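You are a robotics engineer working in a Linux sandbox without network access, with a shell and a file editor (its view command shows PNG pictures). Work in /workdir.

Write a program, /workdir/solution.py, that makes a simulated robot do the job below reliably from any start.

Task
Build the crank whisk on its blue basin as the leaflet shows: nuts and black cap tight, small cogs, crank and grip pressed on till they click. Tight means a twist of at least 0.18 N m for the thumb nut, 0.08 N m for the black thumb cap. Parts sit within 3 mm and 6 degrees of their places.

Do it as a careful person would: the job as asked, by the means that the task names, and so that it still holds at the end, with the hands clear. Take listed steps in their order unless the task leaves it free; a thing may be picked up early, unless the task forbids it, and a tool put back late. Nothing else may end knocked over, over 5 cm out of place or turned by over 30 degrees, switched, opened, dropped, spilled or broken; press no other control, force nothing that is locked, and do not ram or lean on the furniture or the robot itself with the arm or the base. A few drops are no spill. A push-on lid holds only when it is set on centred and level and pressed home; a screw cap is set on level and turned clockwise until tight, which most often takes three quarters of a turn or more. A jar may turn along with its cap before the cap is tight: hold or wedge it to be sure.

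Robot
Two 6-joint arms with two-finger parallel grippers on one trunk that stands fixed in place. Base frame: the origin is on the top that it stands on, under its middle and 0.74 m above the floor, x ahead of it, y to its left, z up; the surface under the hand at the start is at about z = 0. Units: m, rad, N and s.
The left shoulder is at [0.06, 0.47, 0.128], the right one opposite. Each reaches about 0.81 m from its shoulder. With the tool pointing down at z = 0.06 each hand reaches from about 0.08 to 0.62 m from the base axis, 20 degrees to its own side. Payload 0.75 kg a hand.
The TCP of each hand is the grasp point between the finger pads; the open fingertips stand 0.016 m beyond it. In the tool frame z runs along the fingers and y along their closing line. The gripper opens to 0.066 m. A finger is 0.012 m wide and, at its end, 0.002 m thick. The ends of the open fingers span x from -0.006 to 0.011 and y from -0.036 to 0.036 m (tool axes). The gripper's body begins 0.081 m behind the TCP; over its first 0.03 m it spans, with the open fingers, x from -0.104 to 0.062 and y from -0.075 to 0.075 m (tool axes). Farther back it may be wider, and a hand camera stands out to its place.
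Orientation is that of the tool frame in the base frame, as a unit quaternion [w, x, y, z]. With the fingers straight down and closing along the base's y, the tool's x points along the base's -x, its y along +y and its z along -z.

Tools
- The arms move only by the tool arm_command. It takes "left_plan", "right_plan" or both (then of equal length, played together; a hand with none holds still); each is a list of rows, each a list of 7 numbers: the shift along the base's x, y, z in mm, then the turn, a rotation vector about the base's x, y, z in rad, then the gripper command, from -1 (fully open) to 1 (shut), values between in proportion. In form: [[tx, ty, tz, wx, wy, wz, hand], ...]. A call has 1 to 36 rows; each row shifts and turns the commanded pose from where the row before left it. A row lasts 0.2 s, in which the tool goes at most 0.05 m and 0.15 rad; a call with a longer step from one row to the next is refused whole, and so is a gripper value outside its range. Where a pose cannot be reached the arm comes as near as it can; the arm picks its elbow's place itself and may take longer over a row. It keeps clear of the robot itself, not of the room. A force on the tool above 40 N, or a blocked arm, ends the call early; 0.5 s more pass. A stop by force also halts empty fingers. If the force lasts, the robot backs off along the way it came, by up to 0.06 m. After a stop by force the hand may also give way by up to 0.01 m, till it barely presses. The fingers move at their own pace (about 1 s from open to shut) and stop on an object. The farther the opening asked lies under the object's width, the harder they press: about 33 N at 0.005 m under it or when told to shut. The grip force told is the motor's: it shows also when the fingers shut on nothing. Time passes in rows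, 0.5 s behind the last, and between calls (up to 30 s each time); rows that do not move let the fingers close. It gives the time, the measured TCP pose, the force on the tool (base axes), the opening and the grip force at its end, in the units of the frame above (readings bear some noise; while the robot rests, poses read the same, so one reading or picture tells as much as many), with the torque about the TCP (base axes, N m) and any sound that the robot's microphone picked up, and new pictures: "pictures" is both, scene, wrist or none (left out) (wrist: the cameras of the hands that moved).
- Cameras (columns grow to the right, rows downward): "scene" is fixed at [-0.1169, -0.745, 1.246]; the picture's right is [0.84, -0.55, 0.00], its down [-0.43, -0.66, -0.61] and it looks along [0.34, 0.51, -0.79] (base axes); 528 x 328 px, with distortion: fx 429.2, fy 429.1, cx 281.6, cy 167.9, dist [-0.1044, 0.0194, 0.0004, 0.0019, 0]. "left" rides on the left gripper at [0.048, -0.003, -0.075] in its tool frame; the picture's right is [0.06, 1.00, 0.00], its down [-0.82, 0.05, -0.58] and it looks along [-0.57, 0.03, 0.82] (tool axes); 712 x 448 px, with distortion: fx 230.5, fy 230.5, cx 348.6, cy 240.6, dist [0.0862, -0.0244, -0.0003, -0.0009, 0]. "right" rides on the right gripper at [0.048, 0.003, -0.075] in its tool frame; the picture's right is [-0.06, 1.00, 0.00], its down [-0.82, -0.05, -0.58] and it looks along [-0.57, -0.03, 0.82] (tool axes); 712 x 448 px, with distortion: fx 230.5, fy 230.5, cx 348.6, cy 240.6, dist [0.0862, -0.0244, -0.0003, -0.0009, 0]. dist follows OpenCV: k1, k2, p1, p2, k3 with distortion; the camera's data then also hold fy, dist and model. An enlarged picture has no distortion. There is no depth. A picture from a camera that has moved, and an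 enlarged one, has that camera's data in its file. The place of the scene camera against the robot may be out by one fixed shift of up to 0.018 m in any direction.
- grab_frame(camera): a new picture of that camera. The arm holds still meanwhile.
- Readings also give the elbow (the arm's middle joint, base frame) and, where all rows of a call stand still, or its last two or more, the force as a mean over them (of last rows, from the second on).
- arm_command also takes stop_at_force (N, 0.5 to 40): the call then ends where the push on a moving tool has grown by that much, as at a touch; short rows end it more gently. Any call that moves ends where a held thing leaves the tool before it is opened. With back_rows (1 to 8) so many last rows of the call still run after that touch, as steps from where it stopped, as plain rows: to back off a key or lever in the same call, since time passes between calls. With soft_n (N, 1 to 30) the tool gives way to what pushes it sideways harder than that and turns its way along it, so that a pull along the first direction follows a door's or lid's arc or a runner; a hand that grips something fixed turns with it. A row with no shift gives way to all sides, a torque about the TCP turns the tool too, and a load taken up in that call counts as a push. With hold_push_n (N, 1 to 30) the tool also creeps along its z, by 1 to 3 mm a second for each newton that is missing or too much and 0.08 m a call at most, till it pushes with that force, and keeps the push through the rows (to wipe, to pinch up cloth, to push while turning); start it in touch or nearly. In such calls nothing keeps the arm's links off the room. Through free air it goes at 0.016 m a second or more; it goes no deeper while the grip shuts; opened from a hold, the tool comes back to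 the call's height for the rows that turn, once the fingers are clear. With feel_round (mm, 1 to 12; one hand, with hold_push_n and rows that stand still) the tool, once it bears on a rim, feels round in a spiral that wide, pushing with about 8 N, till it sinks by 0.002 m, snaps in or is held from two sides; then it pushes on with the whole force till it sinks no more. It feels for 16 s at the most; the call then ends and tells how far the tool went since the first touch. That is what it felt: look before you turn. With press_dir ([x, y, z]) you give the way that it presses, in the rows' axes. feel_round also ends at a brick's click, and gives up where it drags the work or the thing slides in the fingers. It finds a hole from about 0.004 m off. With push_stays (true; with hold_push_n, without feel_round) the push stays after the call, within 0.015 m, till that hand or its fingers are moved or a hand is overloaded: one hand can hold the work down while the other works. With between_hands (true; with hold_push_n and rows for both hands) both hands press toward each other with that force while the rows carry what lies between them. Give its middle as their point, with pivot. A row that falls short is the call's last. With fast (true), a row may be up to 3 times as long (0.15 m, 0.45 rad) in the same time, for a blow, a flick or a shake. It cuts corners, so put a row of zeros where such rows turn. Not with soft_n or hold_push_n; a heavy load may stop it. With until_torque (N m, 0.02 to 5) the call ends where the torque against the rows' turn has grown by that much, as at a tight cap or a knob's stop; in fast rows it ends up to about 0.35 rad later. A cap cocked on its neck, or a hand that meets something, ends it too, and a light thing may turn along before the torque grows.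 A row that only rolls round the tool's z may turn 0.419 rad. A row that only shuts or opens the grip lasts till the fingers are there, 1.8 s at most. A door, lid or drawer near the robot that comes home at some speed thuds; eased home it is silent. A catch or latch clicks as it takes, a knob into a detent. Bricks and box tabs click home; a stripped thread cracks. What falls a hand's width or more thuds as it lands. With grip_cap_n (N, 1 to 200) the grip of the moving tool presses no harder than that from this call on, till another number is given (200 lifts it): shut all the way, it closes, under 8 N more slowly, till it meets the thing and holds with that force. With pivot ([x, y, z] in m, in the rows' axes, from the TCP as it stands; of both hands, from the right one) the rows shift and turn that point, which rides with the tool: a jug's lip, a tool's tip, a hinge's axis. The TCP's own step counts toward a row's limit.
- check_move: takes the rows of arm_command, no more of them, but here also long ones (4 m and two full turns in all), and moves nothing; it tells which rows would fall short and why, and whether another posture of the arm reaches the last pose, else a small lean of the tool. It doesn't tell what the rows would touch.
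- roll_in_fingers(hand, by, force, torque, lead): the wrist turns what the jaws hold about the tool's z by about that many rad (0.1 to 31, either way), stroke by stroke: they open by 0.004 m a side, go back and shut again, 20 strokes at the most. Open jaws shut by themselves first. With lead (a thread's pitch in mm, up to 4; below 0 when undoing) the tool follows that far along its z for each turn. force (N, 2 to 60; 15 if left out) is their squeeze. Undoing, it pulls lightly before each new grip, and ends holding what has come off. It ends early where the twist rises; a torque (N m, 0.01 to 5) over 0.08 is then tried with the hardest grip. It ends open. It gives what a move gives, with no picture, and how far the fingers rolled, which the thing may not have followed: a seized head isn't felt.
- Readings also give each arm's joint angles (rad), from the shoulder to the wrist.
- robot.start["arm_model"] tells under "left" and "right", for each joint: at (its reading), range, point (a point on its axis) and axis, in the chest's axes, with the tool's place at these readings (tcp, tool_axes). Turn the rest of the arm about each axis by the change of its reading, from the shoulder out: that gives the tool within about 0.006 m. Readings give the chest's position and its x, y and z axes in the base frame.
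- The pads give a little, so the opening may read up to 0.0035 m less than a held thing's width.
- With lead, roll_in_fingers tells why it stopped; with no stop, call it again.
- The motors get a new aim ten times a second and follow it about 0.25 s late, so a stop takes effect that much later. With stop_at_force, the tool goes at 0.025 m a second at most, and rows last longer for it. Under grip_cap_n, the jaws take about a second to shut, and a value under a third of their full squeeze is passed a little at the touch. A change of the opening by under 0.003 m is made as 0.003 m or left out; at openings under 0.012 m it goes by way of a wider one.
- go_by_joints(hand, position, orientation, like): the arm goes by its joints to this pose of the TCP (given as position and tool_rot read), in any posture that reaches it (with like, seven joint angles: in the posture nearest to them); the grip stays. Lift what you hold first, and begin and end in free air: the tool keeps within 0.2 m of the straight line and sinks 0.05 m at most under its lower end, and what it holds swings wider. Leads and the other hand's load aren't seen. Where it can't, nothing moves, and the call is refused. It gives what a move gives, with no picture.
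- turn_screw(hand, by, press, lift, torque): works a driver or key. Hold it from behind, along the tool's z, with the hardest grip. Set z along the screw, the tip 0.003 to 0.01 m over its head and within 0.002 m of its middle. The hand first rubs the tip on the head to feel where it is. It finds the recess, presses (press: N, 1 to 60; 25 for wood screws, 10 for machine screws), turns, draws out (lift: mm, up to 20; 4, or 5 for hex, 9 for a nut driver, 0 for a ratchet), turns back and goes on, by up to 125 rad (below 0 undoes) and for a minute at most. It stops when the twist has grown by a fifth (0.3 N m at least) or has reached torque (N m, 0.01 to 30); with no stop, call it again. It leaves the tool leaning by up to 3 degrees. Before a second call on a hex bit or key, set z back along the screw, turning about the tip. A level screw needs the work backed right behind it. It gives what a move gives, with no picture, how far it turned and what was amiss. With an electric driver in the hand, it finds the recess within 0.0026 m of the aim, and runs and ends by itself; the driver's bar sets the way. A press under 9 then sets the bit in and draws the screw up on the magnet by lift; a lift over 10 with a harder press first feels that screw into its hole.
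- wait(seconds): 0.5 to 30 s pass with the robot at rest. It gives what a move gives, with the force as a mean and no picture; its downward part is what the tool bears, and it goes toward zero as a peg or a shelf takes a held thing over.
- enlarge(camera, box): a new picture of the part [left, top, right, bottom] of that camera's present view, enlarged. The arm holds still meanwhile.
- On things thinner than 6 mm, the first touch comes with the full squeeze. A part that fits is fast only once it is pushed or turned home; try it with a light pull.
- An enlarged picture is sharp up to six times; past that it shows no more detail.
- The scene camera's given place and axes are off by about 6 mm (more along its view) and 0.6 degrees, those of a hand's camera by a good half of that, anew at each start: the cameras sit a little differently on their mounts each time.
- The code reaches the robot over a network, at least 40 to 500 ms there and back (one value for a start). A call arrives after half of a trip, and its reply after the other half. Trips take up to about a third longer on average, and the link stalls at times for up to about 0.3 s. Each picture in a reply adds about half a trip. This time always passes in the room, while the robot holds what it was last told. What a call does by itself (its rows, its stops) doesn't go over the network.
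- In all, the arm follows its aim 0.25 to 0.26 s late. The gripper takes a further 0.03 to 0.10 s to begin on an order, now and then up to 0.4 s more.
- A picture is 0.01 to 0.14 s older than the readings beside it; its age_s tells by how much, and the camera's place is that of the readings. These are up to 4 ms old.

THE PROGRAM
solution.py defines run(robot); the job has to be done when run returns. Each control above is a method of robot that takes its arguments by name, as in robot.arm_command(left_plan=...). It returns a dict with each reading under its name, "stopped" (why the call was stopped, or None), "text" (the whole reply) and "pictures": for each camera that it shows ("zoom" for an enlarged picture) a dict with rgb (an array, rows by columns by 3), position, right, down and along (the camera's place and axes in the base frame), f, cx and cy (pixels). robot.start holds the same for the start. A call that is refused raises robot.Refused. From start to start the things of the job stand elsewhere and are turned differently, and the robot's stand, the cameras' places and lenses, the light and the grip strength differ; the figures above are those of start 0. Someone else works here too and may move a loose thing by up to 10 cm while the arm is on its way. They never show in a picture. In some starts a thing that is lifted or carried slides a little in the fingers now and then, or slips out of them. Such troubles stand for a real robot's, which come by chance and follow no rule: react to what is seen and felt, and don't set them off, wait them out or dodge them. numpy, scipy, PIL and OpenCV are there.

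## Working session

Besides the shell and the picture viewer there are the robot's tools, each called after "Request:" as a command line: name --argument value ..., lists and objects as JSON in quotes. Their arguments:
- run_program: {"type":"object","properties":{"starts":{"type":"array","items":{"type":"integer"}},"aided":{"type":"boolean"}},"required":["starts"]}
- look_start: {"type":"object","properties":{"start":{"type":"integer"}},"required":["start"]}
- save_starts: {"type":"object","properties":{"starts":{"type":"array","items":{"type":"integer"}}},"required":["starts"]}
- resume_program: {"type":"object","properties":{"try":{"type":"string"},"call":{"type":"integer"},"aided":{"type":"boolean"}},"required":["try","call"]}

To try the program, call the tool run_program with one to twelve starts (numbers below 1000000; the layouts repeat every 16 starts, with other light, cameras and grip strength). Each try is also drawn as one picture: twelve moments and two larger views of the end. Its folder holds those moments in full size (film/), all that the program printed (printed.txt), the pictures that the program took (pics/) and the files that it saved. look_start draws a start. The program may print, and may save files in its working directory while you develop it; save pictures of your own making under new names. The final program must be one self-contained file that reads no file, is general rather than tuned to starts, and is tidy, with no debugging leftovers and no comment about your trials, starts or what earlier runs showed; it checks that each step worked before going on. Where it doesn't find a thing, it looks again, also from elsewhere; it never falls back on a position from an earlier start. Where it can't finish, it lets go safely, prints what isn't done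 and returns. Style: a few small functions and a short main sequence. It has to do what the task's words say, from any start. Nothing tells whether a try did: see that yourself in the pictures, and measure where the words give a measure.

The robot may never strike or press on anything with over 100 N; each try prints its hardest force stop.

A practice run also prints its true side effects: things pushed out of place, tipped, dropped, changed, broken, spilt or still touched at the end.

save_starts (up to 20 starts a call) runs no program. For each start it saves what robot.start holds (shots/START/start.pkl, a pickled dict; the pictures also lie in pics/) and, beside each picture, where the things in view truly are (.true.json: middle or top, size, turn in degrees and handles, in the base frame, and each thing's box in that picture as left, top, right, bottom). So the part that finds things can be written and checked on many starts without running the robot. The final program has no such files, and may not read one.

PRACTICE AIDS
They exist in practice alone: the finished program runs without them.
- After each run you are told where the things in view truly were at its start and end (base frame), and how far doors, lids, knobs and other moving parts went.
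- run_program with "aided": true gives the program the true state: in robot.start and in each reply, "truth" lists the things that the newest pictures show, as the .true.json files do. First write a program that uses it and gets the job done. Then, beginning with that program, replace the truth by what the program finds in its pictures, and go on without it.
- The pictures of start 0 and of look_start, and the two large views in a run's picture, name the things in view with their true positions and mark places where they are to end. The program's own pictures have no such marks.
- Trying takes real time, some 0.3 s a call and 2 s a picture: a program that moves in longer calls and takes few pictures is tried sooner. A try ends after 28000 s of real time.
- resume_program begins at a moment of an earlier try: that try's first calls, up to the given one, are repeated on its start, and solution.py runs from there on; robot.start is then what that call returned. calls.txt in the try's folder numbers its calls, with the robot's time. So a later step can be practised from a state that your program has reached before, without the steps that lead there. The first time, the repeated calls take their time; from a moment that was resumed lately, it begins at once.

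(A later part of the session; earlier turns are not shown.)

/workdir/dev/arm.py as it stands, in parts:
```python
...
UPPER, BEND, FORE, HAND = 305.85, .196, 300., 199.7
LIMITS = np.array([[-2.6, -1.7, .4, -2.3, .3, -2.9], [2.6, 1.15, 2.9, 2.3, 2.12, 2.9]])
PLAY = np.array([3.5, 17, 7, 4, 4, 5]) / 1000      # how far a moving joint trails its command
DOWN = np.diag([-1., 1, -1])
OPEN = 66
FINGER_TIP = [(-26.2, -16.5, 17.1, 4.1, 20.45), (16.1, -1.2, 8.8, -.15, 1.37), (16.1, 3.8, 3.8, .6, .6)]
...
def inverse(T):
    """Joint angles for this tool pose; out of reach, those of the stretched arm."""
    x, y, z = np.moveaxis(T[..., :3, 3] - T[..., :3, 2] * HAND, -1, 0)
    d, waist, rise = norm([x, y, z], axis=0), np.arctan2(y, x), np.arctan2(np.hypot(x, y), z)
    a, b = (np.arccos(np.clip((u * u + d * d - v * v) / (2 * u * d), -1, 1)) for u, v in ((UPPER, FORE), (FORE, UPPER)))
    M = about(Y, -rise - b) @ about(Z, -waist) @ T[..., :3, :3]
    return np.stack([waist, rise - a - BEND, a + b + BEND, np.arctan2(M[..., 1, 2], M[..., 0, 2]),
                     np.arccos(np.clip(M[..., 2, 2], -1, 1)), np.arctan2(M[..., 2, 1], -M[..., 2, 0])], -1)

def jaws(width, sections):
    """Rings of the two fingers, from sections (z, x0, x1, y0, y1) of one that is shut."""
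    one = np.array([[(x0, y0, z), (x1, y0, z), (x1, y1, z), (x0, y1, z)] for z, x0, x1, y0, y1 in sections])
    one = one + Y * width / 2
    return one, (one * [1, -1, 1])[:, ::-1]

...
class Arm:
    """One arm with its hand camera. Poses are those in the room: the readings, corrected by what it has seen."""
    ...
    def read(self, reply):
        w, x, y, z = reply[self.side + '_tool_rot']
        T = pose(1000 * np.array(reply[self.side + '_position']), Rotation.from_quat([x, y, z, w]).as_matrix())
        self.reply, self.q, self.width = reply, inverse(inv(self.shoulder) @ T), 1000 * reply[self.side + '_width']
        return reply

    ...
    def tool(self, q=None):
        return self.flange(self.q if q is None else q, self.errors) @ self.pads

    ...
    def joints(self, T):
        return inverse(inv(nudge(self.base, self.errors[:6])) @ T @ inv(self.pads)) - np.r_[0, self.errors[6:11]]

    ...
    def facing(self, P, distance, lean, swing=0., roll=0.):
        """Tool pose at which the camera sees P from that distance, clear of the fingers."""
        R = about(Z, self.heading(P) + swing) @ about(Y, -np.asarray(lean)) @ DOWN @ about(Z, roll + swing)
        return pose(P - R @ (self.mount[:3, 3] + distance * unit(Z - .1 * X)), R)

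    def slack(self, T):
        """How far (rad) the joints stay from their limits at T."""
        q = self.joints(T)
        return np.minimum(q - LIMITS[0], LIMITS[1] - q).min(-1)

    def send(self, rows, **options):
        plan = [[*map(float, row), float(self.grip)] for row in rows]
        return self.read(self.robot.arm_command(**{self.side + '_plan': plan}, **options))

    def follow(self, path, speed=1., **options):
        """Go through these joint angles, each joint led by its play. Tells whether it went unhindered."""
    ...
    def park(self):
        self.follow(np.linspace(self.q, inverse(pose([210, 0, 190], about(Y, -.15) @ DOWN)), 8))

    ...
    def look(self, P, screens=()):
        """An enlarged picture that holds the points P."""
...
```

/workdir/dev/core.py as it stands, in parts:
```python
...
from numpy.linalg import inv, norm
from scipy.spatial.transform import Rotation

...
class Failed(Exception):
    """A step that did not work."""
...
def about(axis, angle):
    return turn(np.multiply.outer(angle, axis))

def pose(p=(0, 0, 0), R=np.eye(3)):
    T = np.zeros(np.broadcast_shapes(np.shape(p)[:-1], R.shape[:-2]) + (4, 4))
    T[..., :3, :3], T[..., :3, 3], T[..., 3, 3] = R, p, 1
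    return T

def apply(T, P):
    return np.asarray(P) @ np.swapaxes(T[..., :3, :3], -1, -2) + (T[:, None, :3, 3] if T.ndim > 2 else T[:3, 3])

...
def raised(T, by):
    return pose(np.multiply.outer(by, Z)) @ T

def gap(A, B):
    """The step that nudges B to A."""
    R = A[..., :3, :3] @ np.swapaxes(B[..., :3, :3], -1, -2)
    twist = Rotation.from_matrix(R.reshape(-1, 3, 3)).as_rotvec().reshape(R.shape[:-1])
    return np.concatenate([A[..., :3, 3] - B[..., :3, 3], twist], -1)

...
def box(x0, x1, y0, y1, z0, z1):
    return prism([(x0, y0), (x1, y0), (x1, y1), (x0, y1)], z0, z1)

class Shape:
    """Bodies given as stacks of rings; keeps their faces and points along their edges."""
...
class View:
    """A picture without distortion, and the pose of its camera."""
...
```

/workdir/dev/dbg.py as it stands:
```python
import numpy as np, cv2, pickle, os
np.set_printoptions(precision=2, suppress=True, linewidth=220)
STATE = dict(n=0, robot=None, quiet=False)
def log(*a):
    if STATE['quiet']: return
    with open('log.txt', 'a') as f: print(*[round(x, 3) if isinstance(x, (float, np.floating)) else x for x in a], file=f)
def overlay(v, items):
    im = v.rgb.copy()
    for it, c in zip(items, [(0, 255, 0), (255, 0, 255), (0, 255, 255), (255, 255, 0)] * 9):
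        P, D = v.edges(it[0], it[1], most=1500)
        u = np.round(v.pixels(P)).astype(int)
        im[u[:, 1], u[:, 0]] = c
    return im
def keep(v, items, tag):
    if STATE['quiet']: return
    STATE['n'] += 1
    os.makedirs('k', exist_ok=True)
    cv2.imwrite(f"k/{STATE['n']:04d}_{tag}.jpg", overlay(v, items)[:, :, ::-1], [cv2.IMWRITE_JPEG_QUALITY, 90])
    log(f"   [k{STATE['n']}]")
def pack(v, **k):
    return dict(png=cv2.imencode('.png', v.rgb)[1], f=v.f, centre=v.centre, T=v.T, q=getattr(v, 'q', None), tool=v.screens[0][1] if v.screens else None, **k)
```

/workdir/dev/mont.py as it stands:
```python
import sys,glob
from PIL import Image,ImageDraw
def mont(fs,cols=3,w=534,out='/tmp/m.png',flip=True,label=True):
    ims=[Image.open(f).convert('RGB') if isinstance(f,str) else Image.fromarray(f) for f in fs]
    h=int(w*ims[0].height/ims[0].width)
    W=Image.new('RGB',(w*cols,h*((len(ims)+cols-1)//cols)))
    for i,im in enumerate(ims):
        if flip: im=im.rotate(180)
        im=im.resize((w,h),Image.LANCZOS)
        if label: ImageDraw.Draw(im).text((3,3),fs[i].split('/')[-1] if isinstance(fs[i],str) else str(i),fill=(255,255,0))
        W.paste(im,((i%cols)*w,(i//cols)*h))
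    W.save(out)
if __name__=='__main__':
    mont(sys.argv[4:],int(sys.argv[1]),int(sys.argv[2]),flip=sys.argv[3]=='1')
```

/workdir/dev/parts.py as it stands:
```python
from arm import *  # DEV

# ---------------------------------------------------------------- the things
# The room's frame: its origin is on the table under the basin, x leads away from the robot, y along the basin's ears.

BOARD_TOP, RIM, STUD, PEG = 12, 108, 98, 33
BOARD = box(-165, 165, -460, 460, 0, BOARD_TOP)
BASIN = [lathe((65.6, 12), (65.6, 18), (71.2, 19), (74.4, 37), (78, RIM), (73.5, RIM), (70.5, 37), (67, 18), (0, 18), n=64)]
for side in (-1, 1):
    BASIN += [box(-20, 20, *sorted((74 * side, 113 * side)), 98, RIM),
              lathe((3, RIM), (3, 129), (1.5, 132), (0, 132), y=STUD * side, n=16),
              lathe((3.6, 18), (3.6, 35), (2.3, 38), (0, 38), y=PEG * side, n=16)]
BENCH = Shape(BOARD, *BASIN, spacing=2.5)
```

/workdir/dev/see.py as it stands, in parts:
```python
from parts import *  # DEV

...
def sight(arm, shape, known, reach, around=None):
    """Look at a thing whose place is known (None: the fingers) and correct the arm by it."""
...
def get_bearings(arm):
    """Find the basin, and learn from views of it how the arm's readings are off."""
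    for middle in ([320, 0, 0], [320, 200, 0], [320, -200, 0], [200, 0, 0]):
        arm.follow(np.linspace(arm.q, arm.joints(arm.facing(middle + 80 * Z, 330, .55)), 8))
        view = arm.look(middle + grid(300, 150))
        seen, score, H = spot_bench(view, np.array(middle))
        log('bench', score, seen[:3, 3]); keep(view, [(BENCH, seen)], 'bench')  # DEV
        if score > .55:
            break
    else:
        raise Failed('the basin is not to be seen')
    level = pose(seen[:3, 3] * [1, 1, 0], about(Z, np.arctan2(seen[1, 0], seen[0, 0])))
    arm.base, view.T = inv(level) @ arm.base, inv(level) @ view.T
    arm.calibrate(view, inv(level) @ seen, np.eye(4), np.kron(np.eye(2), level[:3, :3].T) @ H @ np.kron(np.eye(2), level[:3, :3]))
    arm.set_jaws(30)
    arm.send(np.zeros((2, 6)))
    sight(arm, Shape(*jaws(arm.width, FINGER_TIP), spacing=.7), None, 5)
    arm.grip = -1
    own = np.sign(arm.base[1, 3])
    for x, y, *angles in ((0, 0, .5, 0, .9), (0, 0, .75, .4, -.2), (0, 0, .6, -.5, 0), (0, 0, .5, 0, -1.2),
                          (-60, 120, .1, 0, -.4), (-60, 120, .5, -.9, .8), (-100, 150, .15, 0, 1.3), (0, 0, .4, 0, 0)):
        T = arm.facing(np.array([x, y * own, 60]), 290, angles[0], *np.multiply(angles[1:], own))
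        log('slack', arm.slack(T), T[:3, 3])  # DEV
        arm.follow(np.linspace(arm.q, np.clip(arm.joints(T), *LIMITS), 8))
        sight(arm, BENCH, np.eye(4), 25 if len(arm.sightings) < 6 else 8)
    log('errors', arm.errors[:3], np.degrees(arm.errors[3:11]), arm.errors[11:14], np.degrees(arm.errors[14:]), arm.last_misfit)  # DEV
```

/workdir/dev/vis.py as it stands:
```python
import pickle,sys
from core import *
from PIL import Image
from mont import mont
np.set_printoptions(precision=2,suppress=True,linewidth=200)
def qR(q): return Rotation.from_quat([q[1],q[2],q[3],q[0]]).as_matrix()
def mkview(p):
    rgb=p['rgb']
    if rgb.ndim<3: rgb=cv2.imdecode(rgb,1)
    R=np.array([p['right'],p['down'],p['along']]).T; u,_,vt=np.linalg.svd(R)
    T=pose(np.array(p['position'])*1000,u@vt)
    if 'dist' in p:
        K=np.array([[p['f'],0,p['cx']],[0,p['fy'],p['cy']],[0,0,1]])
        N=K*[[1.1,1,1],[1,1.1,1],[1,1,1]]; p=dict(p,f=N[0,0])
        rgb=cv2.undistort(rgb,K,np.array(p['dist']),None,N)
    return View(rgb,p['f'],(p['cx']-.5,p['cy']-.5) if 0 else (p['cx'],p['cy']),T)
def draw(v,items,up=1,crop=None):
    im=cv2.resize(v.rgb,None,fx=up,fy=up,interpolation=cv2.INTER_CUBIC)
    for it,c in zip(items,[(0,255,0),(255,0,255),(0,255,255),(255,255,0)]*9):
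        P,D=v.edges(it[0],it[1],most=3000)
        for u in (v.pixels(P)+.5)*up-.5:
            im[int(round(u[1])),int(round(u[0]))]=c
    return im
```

```bash
cd /workdir/runs; grep -v '\[k' 010_start11/log.txt; grep -A1 'errors' 010_start6/log.txt;  grep -E '^(A|B|  down)' 010_start6/log.txt | head -36
```

```text
bench 0.709 [338.71   5.25   9.54]
sight right 0.56 [-4.65 -6.67  4.13 -0.03 -0.03 -0.06]
slack 0.755 [-59.11 -68.44 254.48]
sight right 0.72 [ 1.59 -2.08 -0.73 -0.06  0.15 -0.12]
slack 0.557 [-107.54  -75.61  229.47]
sight right 0.71 [ 1.04  0.85  1.37 -0.15 -0.19 -0.12]
slack 0.807 [   7.41 -108.75  244.72]
sight right 0.71 [ 0.27  0.72  0.22  0.22 -0.18 -0.11]
slack 0.725 [-35.   -94.91 249.13]
sight right 0.68 [ 0.39 -0.1  -0.06  0.01  0.03 -0.02]
slack 0.497 [ -53.82 -130.28  274.14]
sight right 0.72 [-0.84 -0.12 -0.01  0.08  0.09  0.13]
slack 0.681 [ -26.38 -199.52  256.34]
sight right 0.73 [ 0.49  0.31 -0.27  0.05 -0.08 -0.08]
slack 0.605 [-126.63 -161.83  272.49]
sight right 0.71 [-0.02 -0.08 -0.43 -0.05  0.03 -0.06]
slack 0.866 [-30.65 -58.23 264.14]
sight right 0.69 [ 0.    0.1  -0.31 -0.01 -0.02 -0.01]
errors [19.73 -9.    1.97] [-0.2  -0.09  2.84  0.01  0.04 -0.68  1.25  3.23] [-5.41 -1.13  7.93] [-0.02  0.05 -0.03] [0.17 0.62 0.24 0.3  0.42 0.26 0.38 0.28 0.18 0.2 ]
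bench 0.737 [338.21 -24.74  13.9 ]
sight left 0.65 [0.05 0.7  0.8  0.13 0.13 0.21]
slack 0.721 [-56.39  70.62 255.09]
sight left 0.73 [ 0.18  1.   -0.54  0.16 -0.06 -0.07]
slack 0.522 [-105.44   78.66  230.07]
sight left 0.71 [ 0.8  -0.67  1.58 -0.17 -0.03  0.08]
slack 0.776 [  9.43 108.77 245.23]
sight left 0.78 [ 0.67 -0.37 -0.08 -0.07 -0.07  0.09]
slack 0.693 [-33.63  95.8  249.52]
sight left 0.74 [ 0.55 -0.42 -0.29 -0.14 -0.08  0.08]
slack 0.533 [-53.29 130.21 274.66]
sight left 0.77 [-1.17 -0.39 -0.34  0.01  0.12 -0.06]
slack 0.708 [-24.62 198.75 256.91]
sight left 0.77 [ 0.33 -0.26  0.36 -0.06 -0.03  0.03]
slack 0.635 [-126.47  162.13  273.03]
sight left 0.75 [ 0.77  0.07  0.05  0.02 -0.12  0.05]
slack 0.902 [-29.6   58.68 264.72]
sight left 0.72 [ 0.1   0.19 -0.4  -0.02 -0.06  0.  ]
errors [  3.73 -25.42   2.81] [ 0.44 -0.14 -0.22 -0.07  0.27  1.07  2.97 -0.08] [-0.68 -0.29  1.28] [-0.22 -0.21  0.11] [0.14 0.39 0.38 0.44 0.3  0.45 0.37 0.24 0.29 0.32]
t 65.3
A 0 [-1.84 -2.56  0.   -0.22 -0.43 -0.11] [ 7.37  0.11 -1.71 -6.7   8.74  5.89] [-0.09  0.32 -0.04]
A 1 [ 0.09  0.13 -0.66  0.07  0.07 -0.09] [-0.66 -1.07 -0.07  1.24 -0.55 -2.43] [-0.    0.54  0.05]
A 2 [ 0.44 -0.45  2.01 -0.03 -0.   -0.07] [-0.6  -1.99  9.86  0.91 -7.4  -1.9 ] [-0.29  0.37 -0.01]
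A 3 [-0.02 -0.55 -1.38  0.09 -0.25  0.41] [ 3.39 -1.3  -2.65 -8.56  4.91 11.47] [-0.17  0.4   0.18]
  down 1 [-0.1   0.12  0.06  0.01  0.    0.05]
  down 2 [-0.38  0.49 -0.85  0.05  0.06  0.04]
  down 3 [-1.28  0.1  -0.31 -0.13  0.28  0.03]
  down 4 [-1.66  0.64 -2.35 -0.02  0.39 -0.01]
  down 5 [-1.85  0.86 -2.95 -0.01  0.4   0.  ]
B 0 [-3.   -0.4  -2.85 -0.48  0.22 -0.4 ] [  2.2    7.78 -23.4    8.88  21.59  -5.05] [ 0.47 -0.39 -0.03]
B 1 [ 1.38  1.02  1.81  0.26 -0.12 -0.02] [ -2.01  -0.97   8.27  -3.05 -10.47  -2.68] [ 0.16 -0.39 -0.26]
B 2 [-1.15 -1.23  0.24 -0.28  0.03 -0.12] [ 1.89  0.72 -1.28  2.75  4.72 -0.24] [ 0.29 -0.68  0.05]
B 3 [-0.16  0.57  2.13 -0.1  -0.03 -0.27] [-1.    3.97  0.26  2.37 -2.34 -6.15] [ 0.34 -0.44 -0.21]
  down 1 [-0.01 -0.42  1.87 -0.09 -0.06 -0.  ]
  down 2 [-0.13 -0.58  1.59  0.05  0.02  0.12]
  down 3 [-0.6   0.06 -2.06 -0.05  0.11 -0.1 ]
  down 4 [-0.78  0.48 -2.19  0.12  0.19 -0.05]
  down 5 [-0.24 -0.74 -1.73  0.24  0.2   0.14]
A 0 [ 0.41 -1.57  0.74  0.43 -0.62 -0.17] [  6.05  -5.62  11.53 -14.91  -6.01   4.7 ] [-0.25  0.59 -0.2 ]
A 1 [ 0.31 -0.97 -0.33  0.08  0.28  0.27] [-0.03 -6.21  9.36  1.57 -6.93  5.08] [-0.09  0.73 -0.03]
A 2 [ 1.72  2.22 -0.14  0.13 -0.25  0.06] [-3.61  3.62 -6.18 -4.08  3.11 -2.39] [-0.22  0.93  0.07]
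A 3 [-2.77 -1.05  1.09 -0.16  0.31  0.18] [ 4.2   2.4  -0.02  3.52 -2.88  7.61] [-0.12  0.76 -0.27]
  down 1 [-0.55 -1.09 -0.09 -0.14  0.27  0.04]
  down 2 [-0.55 -0.87 -0.17 -0.42  0.25 -0.1 ]
  down 3 [-0.98 -1.05 -0.71 -0.15  0.3   0.07]
  down 4 [-0.9  -0.7  -1.25 -0.47  0.32 -0.17]
  down 5 [-0.56 -1.28  0.38 -0.57  0.24 -0.14]
B 0 [-0.17 -1.21 -5.33  0.21  0.21 -0.09] [ 1.06 -8.67 -3.1   1.42  6.61 -0.77] [-0.01  0.42 -0.07]
B 1 [ 0.71 -0.17 -0.58  0.17 -0.06 -0.29] [-0.84 -3.49  3.99 -0.33 -2.55 -6.29] [-0.27  0.26 -0.06]
B 2 [-0.06 -0.47  0.71 -0.08 -0.02  0.09] [ 0.72 -0.25  2.47 -0.49 -0.87  2.53] [-0.04  0.43  0.04]
B 3 [-0.21 -0.18  4.15 -0.21 -0.01 -0.01] [-0.23  3.2   8.1   1.97 -8.07 -0.33] [-0.08  0.7  -0.15]
  down 1 [-0.58  0.39 -0.96  0.1   0.05 -0.02]
  down 2 [-0.57  0.34  0.04 -0.02  0.02 -0.06]
  down 3 [-0.7   0.3   0.26 -0.04  0.01 -0.05]
  down 4 [-0.72  0.23  0.75 -0.11 -0.01 -0.05]
  down 5 [-0.99  0.29  0.68 -0.17  0.04 -0.06]
A 0 [-1.52 -1.56  2.92  0.04 -0.33 -0.43] [ 5.66  0.82  8.06 -4.83 -6.3  -1.3 ] [ 0.19  0.59 -0.27]
A 1 [ 1.31  1.21 -1.37 -0.02 -0.01  0.24] [-3.21  0.98 -6.22 -0.32  5.7   1.05] [ 0.02  0.58 -0.27]
A 2 [-1.45 -0.07 -0.53  0.21 -0.02 -0.05] [ 3.6   0.51 -1.83 -3.43 -1.48  3.29] [-0.09  0.71 -0.14]
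A 3 [ 1.63 -1.    2.36 -0.22 -0.2  -0.17] [-1.95 -2.01  9.77  0.9  -2.69 -5.34] [-0.09  0.83 -0.29]
  down 1 [ 1.05  1.89 -1.94 -0.01  0.2   0.31]
  down 2 [ 1.22  1.75 -0.04  0.04  0.23  0.3 ]
  down 3 [ 0.83  2.38 -0.8   0.14  0.3   0.3 ]
  down 4 [ 1.1   2.06  0.1  -0.01  0.19  0.22]
  down 5 [ 1.13  2.15  0.1  -0.01  0.2   0.15]
B 0 [-1.68 -5.28 -4.08 -0.16  0.38  0.27] [  6.1  -17.59  16.68   3.18   0.05  11.71] [-0.04  0.03  0.34]
B 1 [ 1.98  1.33 -0.43 -0.01 -0.21 -0.25] [-4.11  2.46 -6.12  0.01  5.65 -9.17] [-0.1   0.02  0.15]
B 2 [-0.58 -0.42  0.11 -0.06 -0.11  0.29] [ 2.51  1.44 -2.52 -3.91  3.05  8.01] [-0.03  0.4   0.05]
B 3 [-0.19  0.42  1.42 -0.18  0.23 -0.26] [-2.62  2.43  0.37  7.66 -2.22 -7.34] [-0.03  0.45  0.03]
  down 1 [-0.65  0.15 -0.97  0.06  0.09 -0.04]
  down 2 [-0.44 -0.36  1.21 -0.15  0.   -0.06]
  down 3 [-0.27 -0.66  3.05 -0.25 -0.06 -0.04]
  down 4 [-0.65 -0.24  1.16 -0.11  0.04 -0.05]
  down 5 [-0.8  -0.33  1.46 -0.18 -0.02 -0.07]
t 193.4
errors [-46.41  30.17   1.99] [-0.55 -0.13 -0.25  0.07 -0.27 -6.   -0.17 -1.03] [ 3.58 -2.63 -4.03] [-0.36  0.26  0.09] [0.23 0.52 0.33 0.22 0.37 0.34 0.6  0.27 0.48 0.25]
bench 0.741 [355.38  10.87 -12.43]
--
errors [ 9.43 14.82  0.5 ] [-0.45  0.12  0.82 -0.31  0.35 -3.18 -1.86  0.95] [ 4.67  1.87 -5.08] [-0.25 -0.14 -0.08] [0.18 1.35 0.55 0.32 0.49 0.65 0.37 0.26 0.5  0.17]
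t 60.4
A 0 [-3.09 -3.85 -4.47  0.31  0.44  0.29] [  8.45 -14.41  11.08  -1.1   -5.32  14.48] [ 0.22 -0.04  0.45]
A 1 [ 0.74  0.79  0.95 -0.27 -0.08 -0.37] [ -3.46   5.    -6.2    4.94   5.86 -10.6 ] [ 0.39 -0.34  0.14]
A 2 [-1.09  0.99  0.53  0.02  0.05  0.12] [ 0.89  5.49 -7.21 -0.48  0.89  3.18] [ 0.41 -0.24  0.54]
A 3 [ 0.19  0.92  1.88 -0.15 -0.06  0.15] [-1.07  5.26 -3.17 -0.14  0.75  1.71] [ 0.44 -0.18  0.6 ]
  down 1 [ 1.32 -0.53  0.93 -0.11 -0.44 -0.35]
  down 2 [ 1.65 -0.74  2.48 -0.16 -0.49 -0.33]
  down 3 [ 1.74 -0.65  1.7  -0.19 -0.5  -0.29]
  down 4 [ 1.75 -0.68  1.58 -0.17 -0.55 -0.34]
  down 5 [ 1.47  0.09  0.04  0.02 -0.4  -0.35]
B 0 [-2.96 -1.7   3.77 -0.67  0.32 -0.41] [ 2.01  5.68  1.42 12.23  0.98 -5.44] [ 0.74 -1.07  0.28]
B 1 [ 0.13  0.71 -3.68  0.07  0.02  0.37] [  0.06   1.15 -13.87  -2.78  11.2    7.39] [ 0.57 -0.81  0.65]
B 2 [-0.67  0.32  0.73 -0.11 -0.01 -0.28] [-0.04  4.06 -4.69  2.54  2.61 -5.12] [ 0.62 -1.04  0.29]
B 3 [ 0.82 -0.33  3.75 -0.2   0.19  0.38] [ -1.92  -1.79  15.19   2.91 -11.93   4.63] [ 0.56 -0.57  0.73]
  down 1 [ 0.07 -0.02  1.43 -0.31 -0.02 -0.22]
  down 2 [-0.55 -0.25  0.93 -0.25 -0.02 -0.32]
  down 3 [-0.56 -0.3   0.89 -0.18  0.05 -0.25]
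  down 4 [-0.51 -0.52  0.71 -0.17  0.06 -0.22]
  down 5 [-0.99  0.14 -1.49  0.04  0.15 -0.27]
A 0 [-1.93  0.04  3.49 -0.35  0.03  0.02] [ 1.8   8.41 -2.81  3.31 -0.82  2.09] [0.28 0.06 0.2 ]
A 1 [ 0.76  0.81  4.01 -0.19 -0.46 -0.01] [-0.4   6.88  0.9  -4.62 -0.45 -0.46] [0.49 0.18 0.08]
A 2 [-0.61  0.7   0.4  -0.31  0.14 -0.03] [-1.91  5.79 -8.62  6.27  5.86 -3.2 ] [ 0.33  0.1  -0.13]
A 3 [-0.89  0.35 -2.18  0.31  0.28  0.27] [ 1.39 -2.42 -1.87 -1.3  -2.77  6.64] [ 0.37 -0.07  0.29]
  down 1 [ 0.46 -1.1   1.01  0.1  -0.27 -0.16]
  down 2 [ 0.24 -0.79  0.43  0.24 -0.29 -0.06]
  down 3 [-0.19 -1.39  1.21  0.1  -0.34 -0.06]
  down 4 [-0.94 -0.67  0.09  0.24 -0.26 -0.01]
  down 5 [-0.68 -1.07  1.59  0.1  -0.36  0.02]
B 0 [-2.34 -2.17 -2.29 -0.1   0.16  0.1 ] [ 5.52 -2.63 -3.55  0.68  6.24  7.75] [ 0.27 -0.34  0.37]
B 1 [ 0.52  0.02  2.9  -0.16  0.31 -0.05] [ -3.45  -0.98  11.33   7.85 -11.    -4.98] [0.39 0.02 0.26]
B 2 [ 0.03 -0.26  0.11 -0.11 -0.17 -0.06] [ 0.66  1.45 -2.69 -1.3   4.51 -0.41] [ 0.47 -0.03  0.01]
B 3 [-0.84  0.21 -0.91  0.05 -0.12 -0.03] [ 2.    2.48 -7.05 -2.76  4.92  1.71] [ 0.28 -0.19  0.14]
  down 1 [-1.3   0.27 -0.86  0.02  0.13 -0.06]
  down 2 [-1.01 -0.38  1.6  -0.13  0.   -0.06]
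  down 3 [-1.   -0.41  1.13 -0.24 -0.03 -0.12]
  down 4 [-1.07 -0.43  2.14 -0.21 -0.03 -0.08]
  down 5 [-1.18 -0.17  1.66 -0.25 -0.01 -0.1 ]
```

```bash
cd /workdir/dev; cat >> vis.py <<'E'
def unpack(d,width=66):
    from arm import jaws,FINGER_HULL
    v=View(cv2.imdecode(d['png'],1),d['f'],d['centre'],d['T'])
    if d.get('tool') is not None: v.screens=[(Shape(*jaws(d.get('width',width),FINGER_HULL),spacing=20),d['tool'])]
    return v
E
cat > /tmp/a.py <<'E'
import sys; sys.path.insert(0,'/workdir/dev')
from see import *
from vis import *
out=pickle.load(open('/workdir/runs/010_start11/hand.pkl','rb'))
S=Shape(*jaws(66,FINGER_HULL),box(-104,62,-75,75,-111,-81),spacing=1)
ims=[]
for d in out:
    v=unpack(d); v.rgb=(255*(v.rgb/255)**.6).astype(np.uint8); ims.append(draw(v,[(S,d['other'])]))
mont(ims,2,890)
E
python /tmp/a.py
```

```text
(no output)
```

View /tmp/m.png

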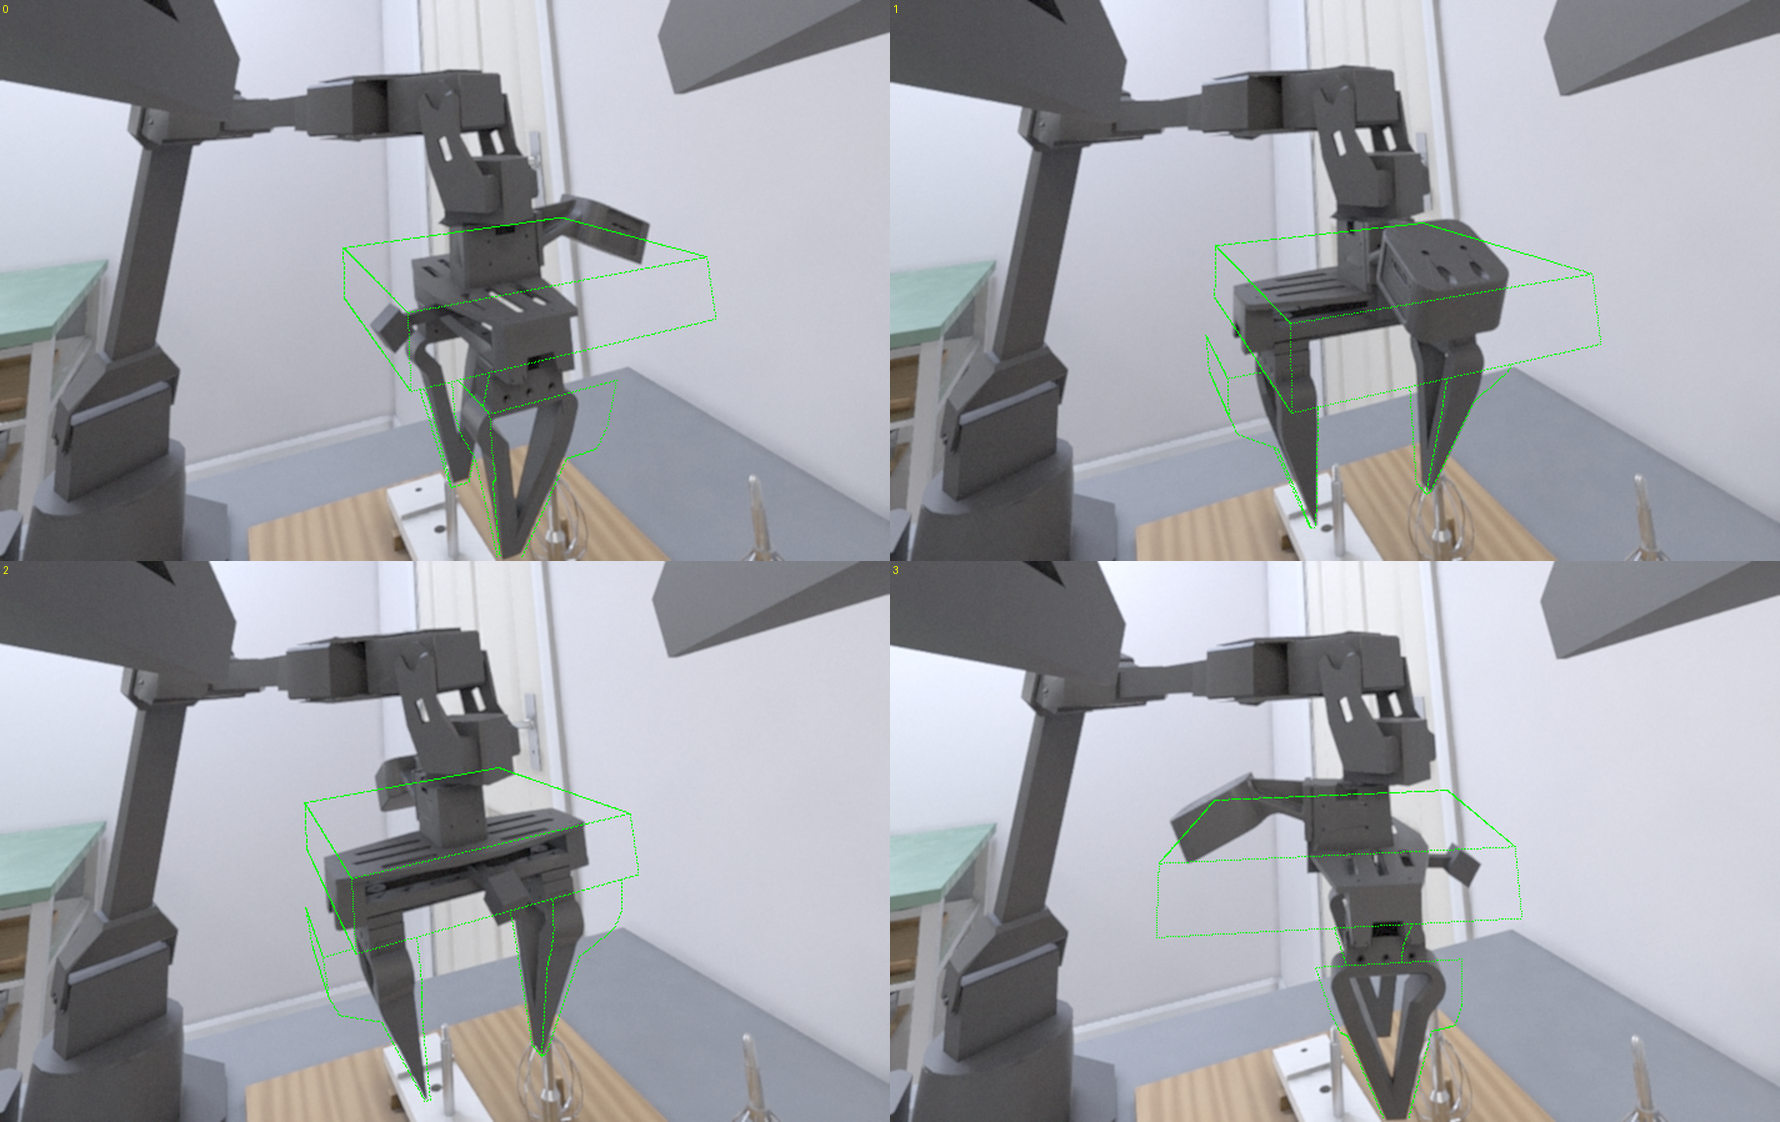

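```bash
cd /workdir/dev; python - <<'E'
s=open('arm.py').read()
s=s.replace("d, waist, rise = norm([x, y, z], axis=0),","d, waist, rise = np.minimum(norm([x, y, z], axis=0), 603),")
s=s.replace("[[-2.6, -1.7, .4,","[[-2.6, -1.7, .42,")
s=s.replace("out of reach, those of the stretched arm","out of reach, those of the all but stretched arm")
open('arm.py','w').write(s)
s=open('see.py').read()
s=s.replace("    sight(arm, Shape(*jaws(arm.width, FINGER_TIP), spacing=.7), None, 5)\n","    for reach in (8, 3):\n        sight(arm, Shape(*jaws(arm.width, FINGER_TIP), spacing=.7), None, reach)\n")
s=s.replace("    log('slack', arm.slack(T), T[:3, 3])  # DEV\n","").replace("            arm.follow(np.linspace(arm.q, np.clip","        arm.follow(np.linspace(arm.q, np.clip")
s=s.replace("from parts import *","from move import *")
open('see.py','w').write(s)
E
cat >> parts.py <<'E'
LEAFLET = np.array([(175 + 85 * s, y, 275 * s) for s in np.linspace(0, 1, 20) for y in np.arange(-510, -45, 15)])
E
cat > move.py <<'E'
from parts import *  # DEV

# ---------------------------------------------------------------- keeping clear

HAND_BODY = [box(-30, 30, -75, 75, -115, -81), box(30, 63, -15, 15, -105, -72),
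             box(-104, -25, -30, 30, -160, -108), box(-32, 32, -32, 32, -240, -115)]
FINGER = [(-81, -29, 29, 6, 28), (-55, -29, 29, 6, 28), (-26, -17, 21, 3.5, 21), (16.3, -1.4, 9, -.2, 2), (16.3, 3, 4, .5, 1)]

def floor(P):
    return BOARD_TOP * (abs(P[..., :2]) < [167, 462]).all(-1)

class Hull:
    """Convex bodies that ride with the tool."""
    def __init__(self, *bodies):
        self.corners = np.concatenate([b.reshape(-1, 3) for b in bodies])
        self.planes = [np.float32(np.unique(ConvexHull(b.reshape(-1, 3)).equations.round(3), axis=0)) for b in bodies]

    def clearance(self, T, cloud):
        """Distance from the table and from the points of the cloud, at each of the tool poses T."""
        corners = apply(T, self.corners)
        free = (corners[..., 2] - floor(corners)).min(-1)
        for k, back in enumerate(np.float32(inv(T))):
            P = back[:, :3] @ cloud.T + back[:, 3:]
            P = P[:, (P[:3].T > self.corners.min(0) - 40).all(1) & (P[:3].T < self.corners.max(0) + 40).all(1)]
            free[k] = min(free[k], *((planes @ P).max(0).min(initial=40) for planes in self.planes))
        return free

def hand(width, *load):
    return Hull(*HAND_BODY, *jaws(width, FINGER), *load)

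def travel(arm, T, cloud, hull=None):
    """Go to T by the lowest way that keeps clear: up, across and down."""
    hull, ways = hull or hand(OPEN), []
    for height in np.arange(min(T[2, 3], arm.tool()[2, 3]), 340, 25):
        up, down = (arm.joints(raised(A, np.linspace(0, max(0, height - A[2, 3]), 5))) for A in (arm.tool(), T))
        path = np.clip(np.r_[up[1:-1], np.linspace(up[-1], down[-1], 20), down[-2::-1]], *LIMITS)
        free = hull.clearance(arm.tool(path), cloud)
        away = np.minimum(*(norm(gap(arm.tool(path), A) * [1, 1, .3, 150, 150, 150], axis=1) for A in (arm.tool(), T)))
        ways.append(((free - np.minimum(away / 2, 22)).min(), path))
        if ways[-1][0] > 0:
            break
    spare, path = max(ways, key=lambda way: way[0])
    if spare < -14:
        raise Failed('no way is clear')
    if not arm.follow(path):
        raise Failed('the arm was stopped on its way')
E
sed -i 's/^from scipy.spatial.transform import Rotation/from scipy.spatial import ConvexHull\nfrom scipy.spatial.transform import Rotation/' core.py
cat >> dbg.py <<'E'
NAMES = {'whisk bridge': 'bridge', 'wire beater': 'beater', 'splash guard': 'guard', 'drive cog': 'drive', 'cog housing': 'housing', 'small cog': 'cog', 'thumb nut': 'nut', 'crank arm': 'crank', 'black thumb cap': 'cap', 'crank grip': 'grip'}
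def truths(robot):
    """name, centre in the room's frame, record"""
    T = robot.start['truth']; b = [t for t in T if 'basin' in t['name']][0]
    a = np.radians(b['yaw'] + 90); R = np.array([[np.cos(a), np.sin(a), 0], [-np.sin(a), np.cos(a), 0], [0, 0, 1]])
    return [(NAMES[t['name']], R @ (np.array(t['centre']) - np.array(b['centre']) * [1, 1, 0]) * 1000, t) for t in T if t['name'] in NAMES]
E
cat > ../solution.py <<'E'
import sys; sys.path.insert(0,'/workdir/dev')
from see import *
def run(robot):
    L,R=Arm(robot,'left'),Arm(robot,'right')
    L.park();R.park()
    for a in (R,L):
        get_bearings(a); a.park()
    TR=truths(robot)
    cloud=[Shape(*BASIN,spacing=25).points,LEAFLET]
    for n,c,t in TR:
        s=np.array(t['size'])*500
        if t['tilt']>10: s[:]=s.max()
        cloud.append(apply(pose(c,about(Z,np.radians(t['yaw']+0))),Shape(box(-s[0],s[0],-s[1],s[1],-s[2],s[2]),spacing=10).points))
    cloud=np.float32(np.concatenate(cloud))
    out=[]; rng=np.random.default_rng(0); done=set(); H=hand(66)
    normal=sum(t['tilt']>10 for n,c,t in TR)<=1
    for a in (L,R):
        for i,(n,c,t) in list(enumerate(TR))+[(99,('basin',np.array([0,0,60.]),dict(size=[.226,.156,.12],tilt=0)))]:
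            if (c[1]>=0)!=(a is L) or (n in done and normal) or (not normal and t['tilt']<10): continue
            done.add(n); r=max(t['size'])*500
            N=1500; lean=rng.uniform(0,1.25,N); T=a.facing(c,max(170,r*2+60),lean,rng.uniform(-3,3,N),0)
            T=T@pose(R=np.eye(3)); sw=rng.uniform(-3,3,N); T=a.facing(c,max(170,r*2+60),lean,sw,-sw+rng.choice([0,0,1.5,-1.5,3],N)); T=T[a.slack(T)>.08][:400]; T=T[H.clearance(T,cloud)>25]
            ch=[T[:,2,2].argmin()]
            for k in range(6): ch.append(norm(T[:,None,:3,2]-T[ch,:3,2],axis=2).min(1).argmax())
            ch.sort(key=lambda k:a.joints(T[k])[5])
            for k in ch:
                try: travel(a,T[k],cloud)
                except Failed as e: log(n,e); continue
                a.send(np.zeros((1,6)))
                v=a.look(c+(r+8)*np.r_[np.eye(3),-np.eye(3)]); out.append(pack(v,name=n,i=i,c=c,t=t))
                if n=='basin':
                    for P in ([0,98,120],[0,-98,120],[0,33,28],[0,-33,28]):
                        v=a.look(P+25*np.r_[np.eye(3),-np.eye(3)]); out.append(pack(v,name=n,i=i,c=c,t=t,extra=1))
            log(n,len(T),a.reply['t'])
        travel(a,a.tool(inverse(pose([210,0,190],about(Y,-.15)@DOWN))),cloud)
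    pickle.dump(out,open('views.pkl','wb'))
E
```

```text
(no output)
```

Request:
run_program --starts '[11,14,5]' --aided true

```text
start 11: the program crashed; ended at 442 s after 317 calls; force stops 2, the hardest at 62 N; side effects: cw crank is still touched; picture: runs/011_start11/film.png
truly, at the start (base frame, m): eared whisking basin middle [0.345, 0.0, 0.072], turned -90.0 degrees; whisk bridge middle [0.335, 0.3, 0.061], turned -90.0 degrees; wire beater middle [0.508, 0.133, 0.068], turned 120.0 degrees; wire beater middle [0.419, 0.278, 0.068], turned -122.0 degrees; splash guard middle [0.457, -0.225, 0.027], turned -90.0 degrees; splash guard middle [0.367, -0.225, 0.027], turned -90.0 degrees; drive cog middle [0.239, -0.16, 0.038], turned 132.0 degrees; cog housing middle [0.303, -0.39, 0.026], turned 68.0 degrees; small cog middle [0.239, -0.015, 0.022], turned -180.0 degrees; thumb nut middle [0.223, 0.077, 0.02], turned 79.0 degrees; small cog middle [0.191, -0.024, 0.022], turned 15.0 degrees; thumb nut middle [0.193, 0.188, 0.02], turned 57.0 degrees; crank arm middle [0.183, -0.24, 0.027], turned -97.0 degrees; black thumb cap middle [0.314, 0.158, 0.021], turned -67.0 degrees; crank grip middle [0.397, -0.415, 0.025], turned 21.0 degrees; whisk board middle [0.345, 0.0, 0.016], turned -90.0 degrees
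truly, at the end (base frame, m): eared whisking basin middle [0.384, -0.038, 0.072], turned -138.0 degrees; whisk bridge middle [0.335, 0.3, 0.061], turned -90.0 degrees; wire beater middle [0.508, 0.133, 0.068], turned 120.0 degrees; wire beater middle [0.419, 0.278, 0.068], turned -122.0 degrees; splash guard middle [0.457, -0.225, 0.027], turned -90.0 degrees; splash guard middle [0.367, -0.225, 0.027], turned -90.0 degrees; drive cog middle [0.239, -0.161, 0.038], turned 130.0 degrees; cog housing middle [0.303, -0.39, 0.026], turned 68.0 degrees; small cog middle [0.239, -0.015, 0.022], turned -180.0 degrees; thumb nut middle [0.223, 0.077, 0.02], turned 79.0 degrees; small cog middle [0.191, -0.024, 0.022], turned 15.0 degrees; thumb nut middle [0.193, 0.188, 0.02], turned 57.0 degrees; crank arm middle [0.179, -0.24, 0.027], turned -100.0 degrees; black thumb cap middle [0.314, 0.158, 0.021], turned -67.0 degrees; crank grip middle [0.395, -0.41, 0.024], turned 92.0 degrees; whisk board middle [0.345, 0.0, 0.016], turned -90.0 degrees
Traceback (most recent call last):
  File "solution.py", line 35, in run
    travel(a,a.tool(inverse(pose([210,0,190],about(Y,-.15)@DOWN))),cloud)
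    ~~~~~~^^^^^^^^^^^^^^^^^^^^^^^^^^^^^^^^^^^^^^^^^^^^^^^^^^^^^^^^^^^^^^^
  File "/workdir/dev/move.py", line 46, in travel
    raise Failed('the arm was stopped on its way')
core.Failed: the arm was stopped on its way

start 14: the program crashed; ended at 223 s after 148 calls; force stops 1, the hardest at 62 N; side effects: none; picture: runs/011_start14/film.png
truly, at the start (base frame, m): eared whisking basin middle [0.344, -0.004, 0.072], turned -90.0 degrees; whisk bridge middle [0.333, 0.296, 0.061], turned -90.0 degrees; wire beater middle [0.611, 0.027, 0.022], turned 92.0 degrees; wire beater middle [0.422, 0.273, 0.068], turned 87.0 degrees; splash guard middle [0.456, -0.229, 0.027], turned -90.0 degrees; splash guard middle [0.366, -0.229, 0.027], turned -90.0 degrees; drive cog middle [0.183, -0.098, 0.038], turned 104.0 degrees; cog housing middle [0.444, -0.417, 0.026], turned -76.0 degrees; small cog middle [0.151, 0.149, 0.012], turned -73.0 degrees; thumb nut middle [0.163, 0.337, 0.013], turned 77.0 degrees; small cog middle [0.216, -0.482, 0.013], turned 0.0 degrees; thumb nut middle [0.186, 0.213, 0.02], turned -126.0 degrees; crank arm middle [0.218, -0.341, 0.027], turned -137.0 degrees; black thumb cap middle [0.265, 0.137, 0.021], turned 172.0 degrees; crank grip middle [0.339, -0.362, 0.024], turned 142.0 degrees; whisk board middle [0.344, -0.004, 0.016], turned -90.0 degrees
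truly, at the end (base frame, m): eared whisking basin middle [0.344, -0.004, 0.072], turned -90.0 degrees; whisk bridge middle [0.333, 0.296, 0.061], turned -90.0 degrees; wire beater middle [0.611, 0.027, 0.022], turned 92.0 degrees; wire beater middle [0.422, 0.273, 0.068], turned 87.0 degrees; splash guard middle [0.456, -0.229, 0.027], turned -90.0 degrees; splash guard middle [0.366, -0.229, 0.027], turned -90.0 degrees; drive cog middle [0.183, -0.098, 0.038], turned 104.0 degrees; cog housing middle [0.444, -0.417, 0.026], turned -76.0 degrees; small cog middle [0.151, 0.149, 0.012], turned -73.0 degrees; thumb nut middle [0.163, 0.337, 0.013], turned 77.0 degrees; small cog middle [0.216, -0.482, 0.013], turned 0.0 degrees; thumb nut middle [0.186, 0.213, 0.02], turned -126.0 degrees; crank arm middle [0.218, -0.341, 0.027], turned -137.0 degrees; black thumb cap middle [0.265, 0.137, 0.021], turned 172.0 degrees; crank grip middle [0.339, -0.362, 0.024], turned 142.0 degrees
Traceback (most recent call last):
  File "solution.py", line 27, in run
    try: travel(a,T[k],cloud)
         ~~~~~~^^^^^^^^^^^^^^
  File "/workdir/dev/move.py", line 45, in travel
    if not arm.follow(path):
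           ~~~~~~~~~~^^^^^^
  File "/workdir/dev/arm.py", line 104, in follow
    if self.send(steps[first:first + 36], **options)['stopped']:
       ~~~~~~~~~^^^^^^^^^^^^^^^^^^^^^^^^^^^^^^^^^^^^
  File "/workdir/dev/arm.py", line 89, in send
    return self.read(self.robot.arm_command(**{self.side + '_plan': plan}, **options))
                     ~~~~~~~~~~~~~~~~~~~~~~^^^^^^^^^^^^^^^^^^^^^^^^^^^^^^^^^^^^^^^^^^
Refused: row 1 steps farther than a row can; nothing moved

start 5: the program ran to its end; ended at 133 s after 92 calls; force stops 0; side effects: none; picture: runs/011_start5/film.png
truly, at the start (base frame, m): eared whisking basin middle [0.345, 0.0, 0.072], turned -90.0 degrees; whisk bridge middle [0.335, 0.3, 0.061], turned -90.0 degrees; wire beater middle [0.488, 0.065, 0.068], turned -14.0 degrees; wire beater middle [0.469, 0.394, 0.068], turned -90.0 degrees; splash guard middle [0.457, -0.225, 0.027], turned -90.0 degrees; splash guard middle [0.378, -0.252, 0.027], turned 94.0 degrees; drive cog middle [0.274, -0.279, 0.038], turned 118.0 degrees; cog housing middle [0.284, -0.431, 0.026], turned -120.0 degrees; small cog middle [0.203, 0.077, 0.022], turned -60.0 degrees; thumb nut middle [0.184, 0.136, 0.02], turned -35.0 degrees; small cog middle [0.453, -0.474, 0.01], turned -29.0 degrees; thumb nut middle [0.184, 0.327, 0.02], turned 113.0 degrees; crank arm middle [0.192, -0.246, 0.027], turned 118.0 degrees; black thumb cap middle [0.533, 0.277, 0.013], turned 98.0 degrees; crank grip middle [0.198, -0.129, 0.025], turned -52.0 degrees; whisk board middle [0.345, 0.0, 0.016], turned -90.0 degrees
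truly, at the end (base frame, m): eared whisking basin middle [0.345, 0.0, 0.072], turned -90.0 degrees; whisk bridge middle [0.335, 0.3, 0.061], turned -90.0 degrees; wire beater middle [0.488, 0.065, 0.068], turned -14.0 degrees; wire beater middle [0.469, 0.394, 0.068], turned -90.0 degrees; splash guard middle [0.457, -0.225, 0.027], turned -90.0 degrees; splash guard middle [0.378, -0.252, 0.027], turned 94.0 degrees; drive cog middle [0.274, -0.279, 0.038], turned 118.0 degrees; cog housing middle [0.284, -0.431, 0.026], turned -120.0 degrees; small cog middle [0.203, 0.077, 0.022], turned -60.0 degrees; thumb nut middle [0.184, 0.136, 0.02], turned -35.0 degrees; small cog middle [0.453, -0.474, 0.01], turned -29.0 degrees; thumb nut middle [0.184, 0.327, 0.02], turned 113.0 degrees; crank arm middle [0.192, -0.246, 0.027], turned 118.0 degrees; black thumb cap middle [0.533, 0.277, 0.013], turned 98.0 degrees; crank grip middle [0.198, -0.129, 0.025], turned -52.0 degrees; whisk leaflet middle [0.626, -0.27, 0.133], turned -90.0 degrees
```

```bash
cd /workdir/runs; grep -v -E '\[k|sight|slack' 011_start11/log.txt 011_start14/log.txt| cut -c1-200; grep -n -i -E 'stop|force|short|block' 011_start11/calls.txt | head; head -3 011_start11/calls.txt | cut -c1-300; tail -5 011_start14/calls.txt | cut -c1-300
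```

```text
011_start11/log.txt:bench 0.721 [338.86   5.77   9.92]
011_start11/log.txt:errors [21.02 -9.    1.82] [-0.16 -0.16  2.97  0.03  0.08 -0.68  1.26  3.35] [-5.47 -1.05  7.99] [-0.03  0.07 -0.03] [0.31 0.6  0.48 0.39 0.31 0.37 0.19 0.38 0.35 0.47 0.12]
011_start11/log.txt:bench 0.731 [338.18 -24.99  13.96]
011_start11/log.txt:errors [  3.38 -25.57   3.  ] [ 0.46 -0.08 -0.19 -0.07  0.24  1.09  2.95 -0.06] [-0.72 -0.27  1.35] [-0.2  -0.2   0.14] [0.29 0.36 0.32 0.36 0.29 0.2  0.52 0.17 0.25 0.29 0.42]
011_start11/log.txt:bridge 400 104.8
011_start11/log.txt:beater 27 148.2
011_start11/log.txt:nut the arm was stopped on its way
011_start11/log.txt:nut 223 178.4
011_start11/log.txt:cap 37 214.7
011_start11/log.txt:basin 366 260.7
011_start11/log.txt:guard 223 296.3
011_start11/log.txt:drive 318 332.4
011_start11/log.txt:housing 329 375.4
011_start11/log.txt:cog 130 396.4
011_start11/log.txt:crank 316 414.4
011_start11/log.txt:grip 271 438.7
011_start14/log.txt:bench 0.779 [322.53  10.74   3.09]
011_start14/log.txt:errors [-29.21  21.94   1.49] [-0.64 -0.19  0.1  -0.13  0.06 -4.71  0.98 -0.68] [-2.4   2.16  0.39] [-0.28 -0.22  0.21] [0.21 0.52 0.48 0.29 0.35 0.37 0.56 0.34 0.19 0.51 0.18]
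011_start14/log.txt:bench 0.718 [347.88  26.05 -15.19]
011_start14/log.txt:errors [ 5.37 41.91  1.53] [ 0.18 -0.32 -2.03  0.41 -0.57 -0.08 -3.44 -2.85] [-2.49 -2.31  1.37] [0.14 0.06 0.43] [0.58 0.33 0.32 0.28 0.32 0.3  0.46 0.4  0.26 0.29 0.33]
011_start14/log.txt:beater 1 86.3
011_start14/log.txt:cog the arm was stopped on its way
011_start14/log.txt:cog 290 122.0
011_start14/log.txt:nut the arm was stopped on its way
011_start14/log.txt:nut 300 162.8
011_start14/log.txt:cog 325 203.5
1 2.6 s arm_command
2 5.3 s arm_command
3 8.0 s arm_command
143 218.4 s arm_command
144 218.7 s enlarge
145 221.5 s arm_command
146 222.4 s arm_command
147 222.7 s enlarge
```

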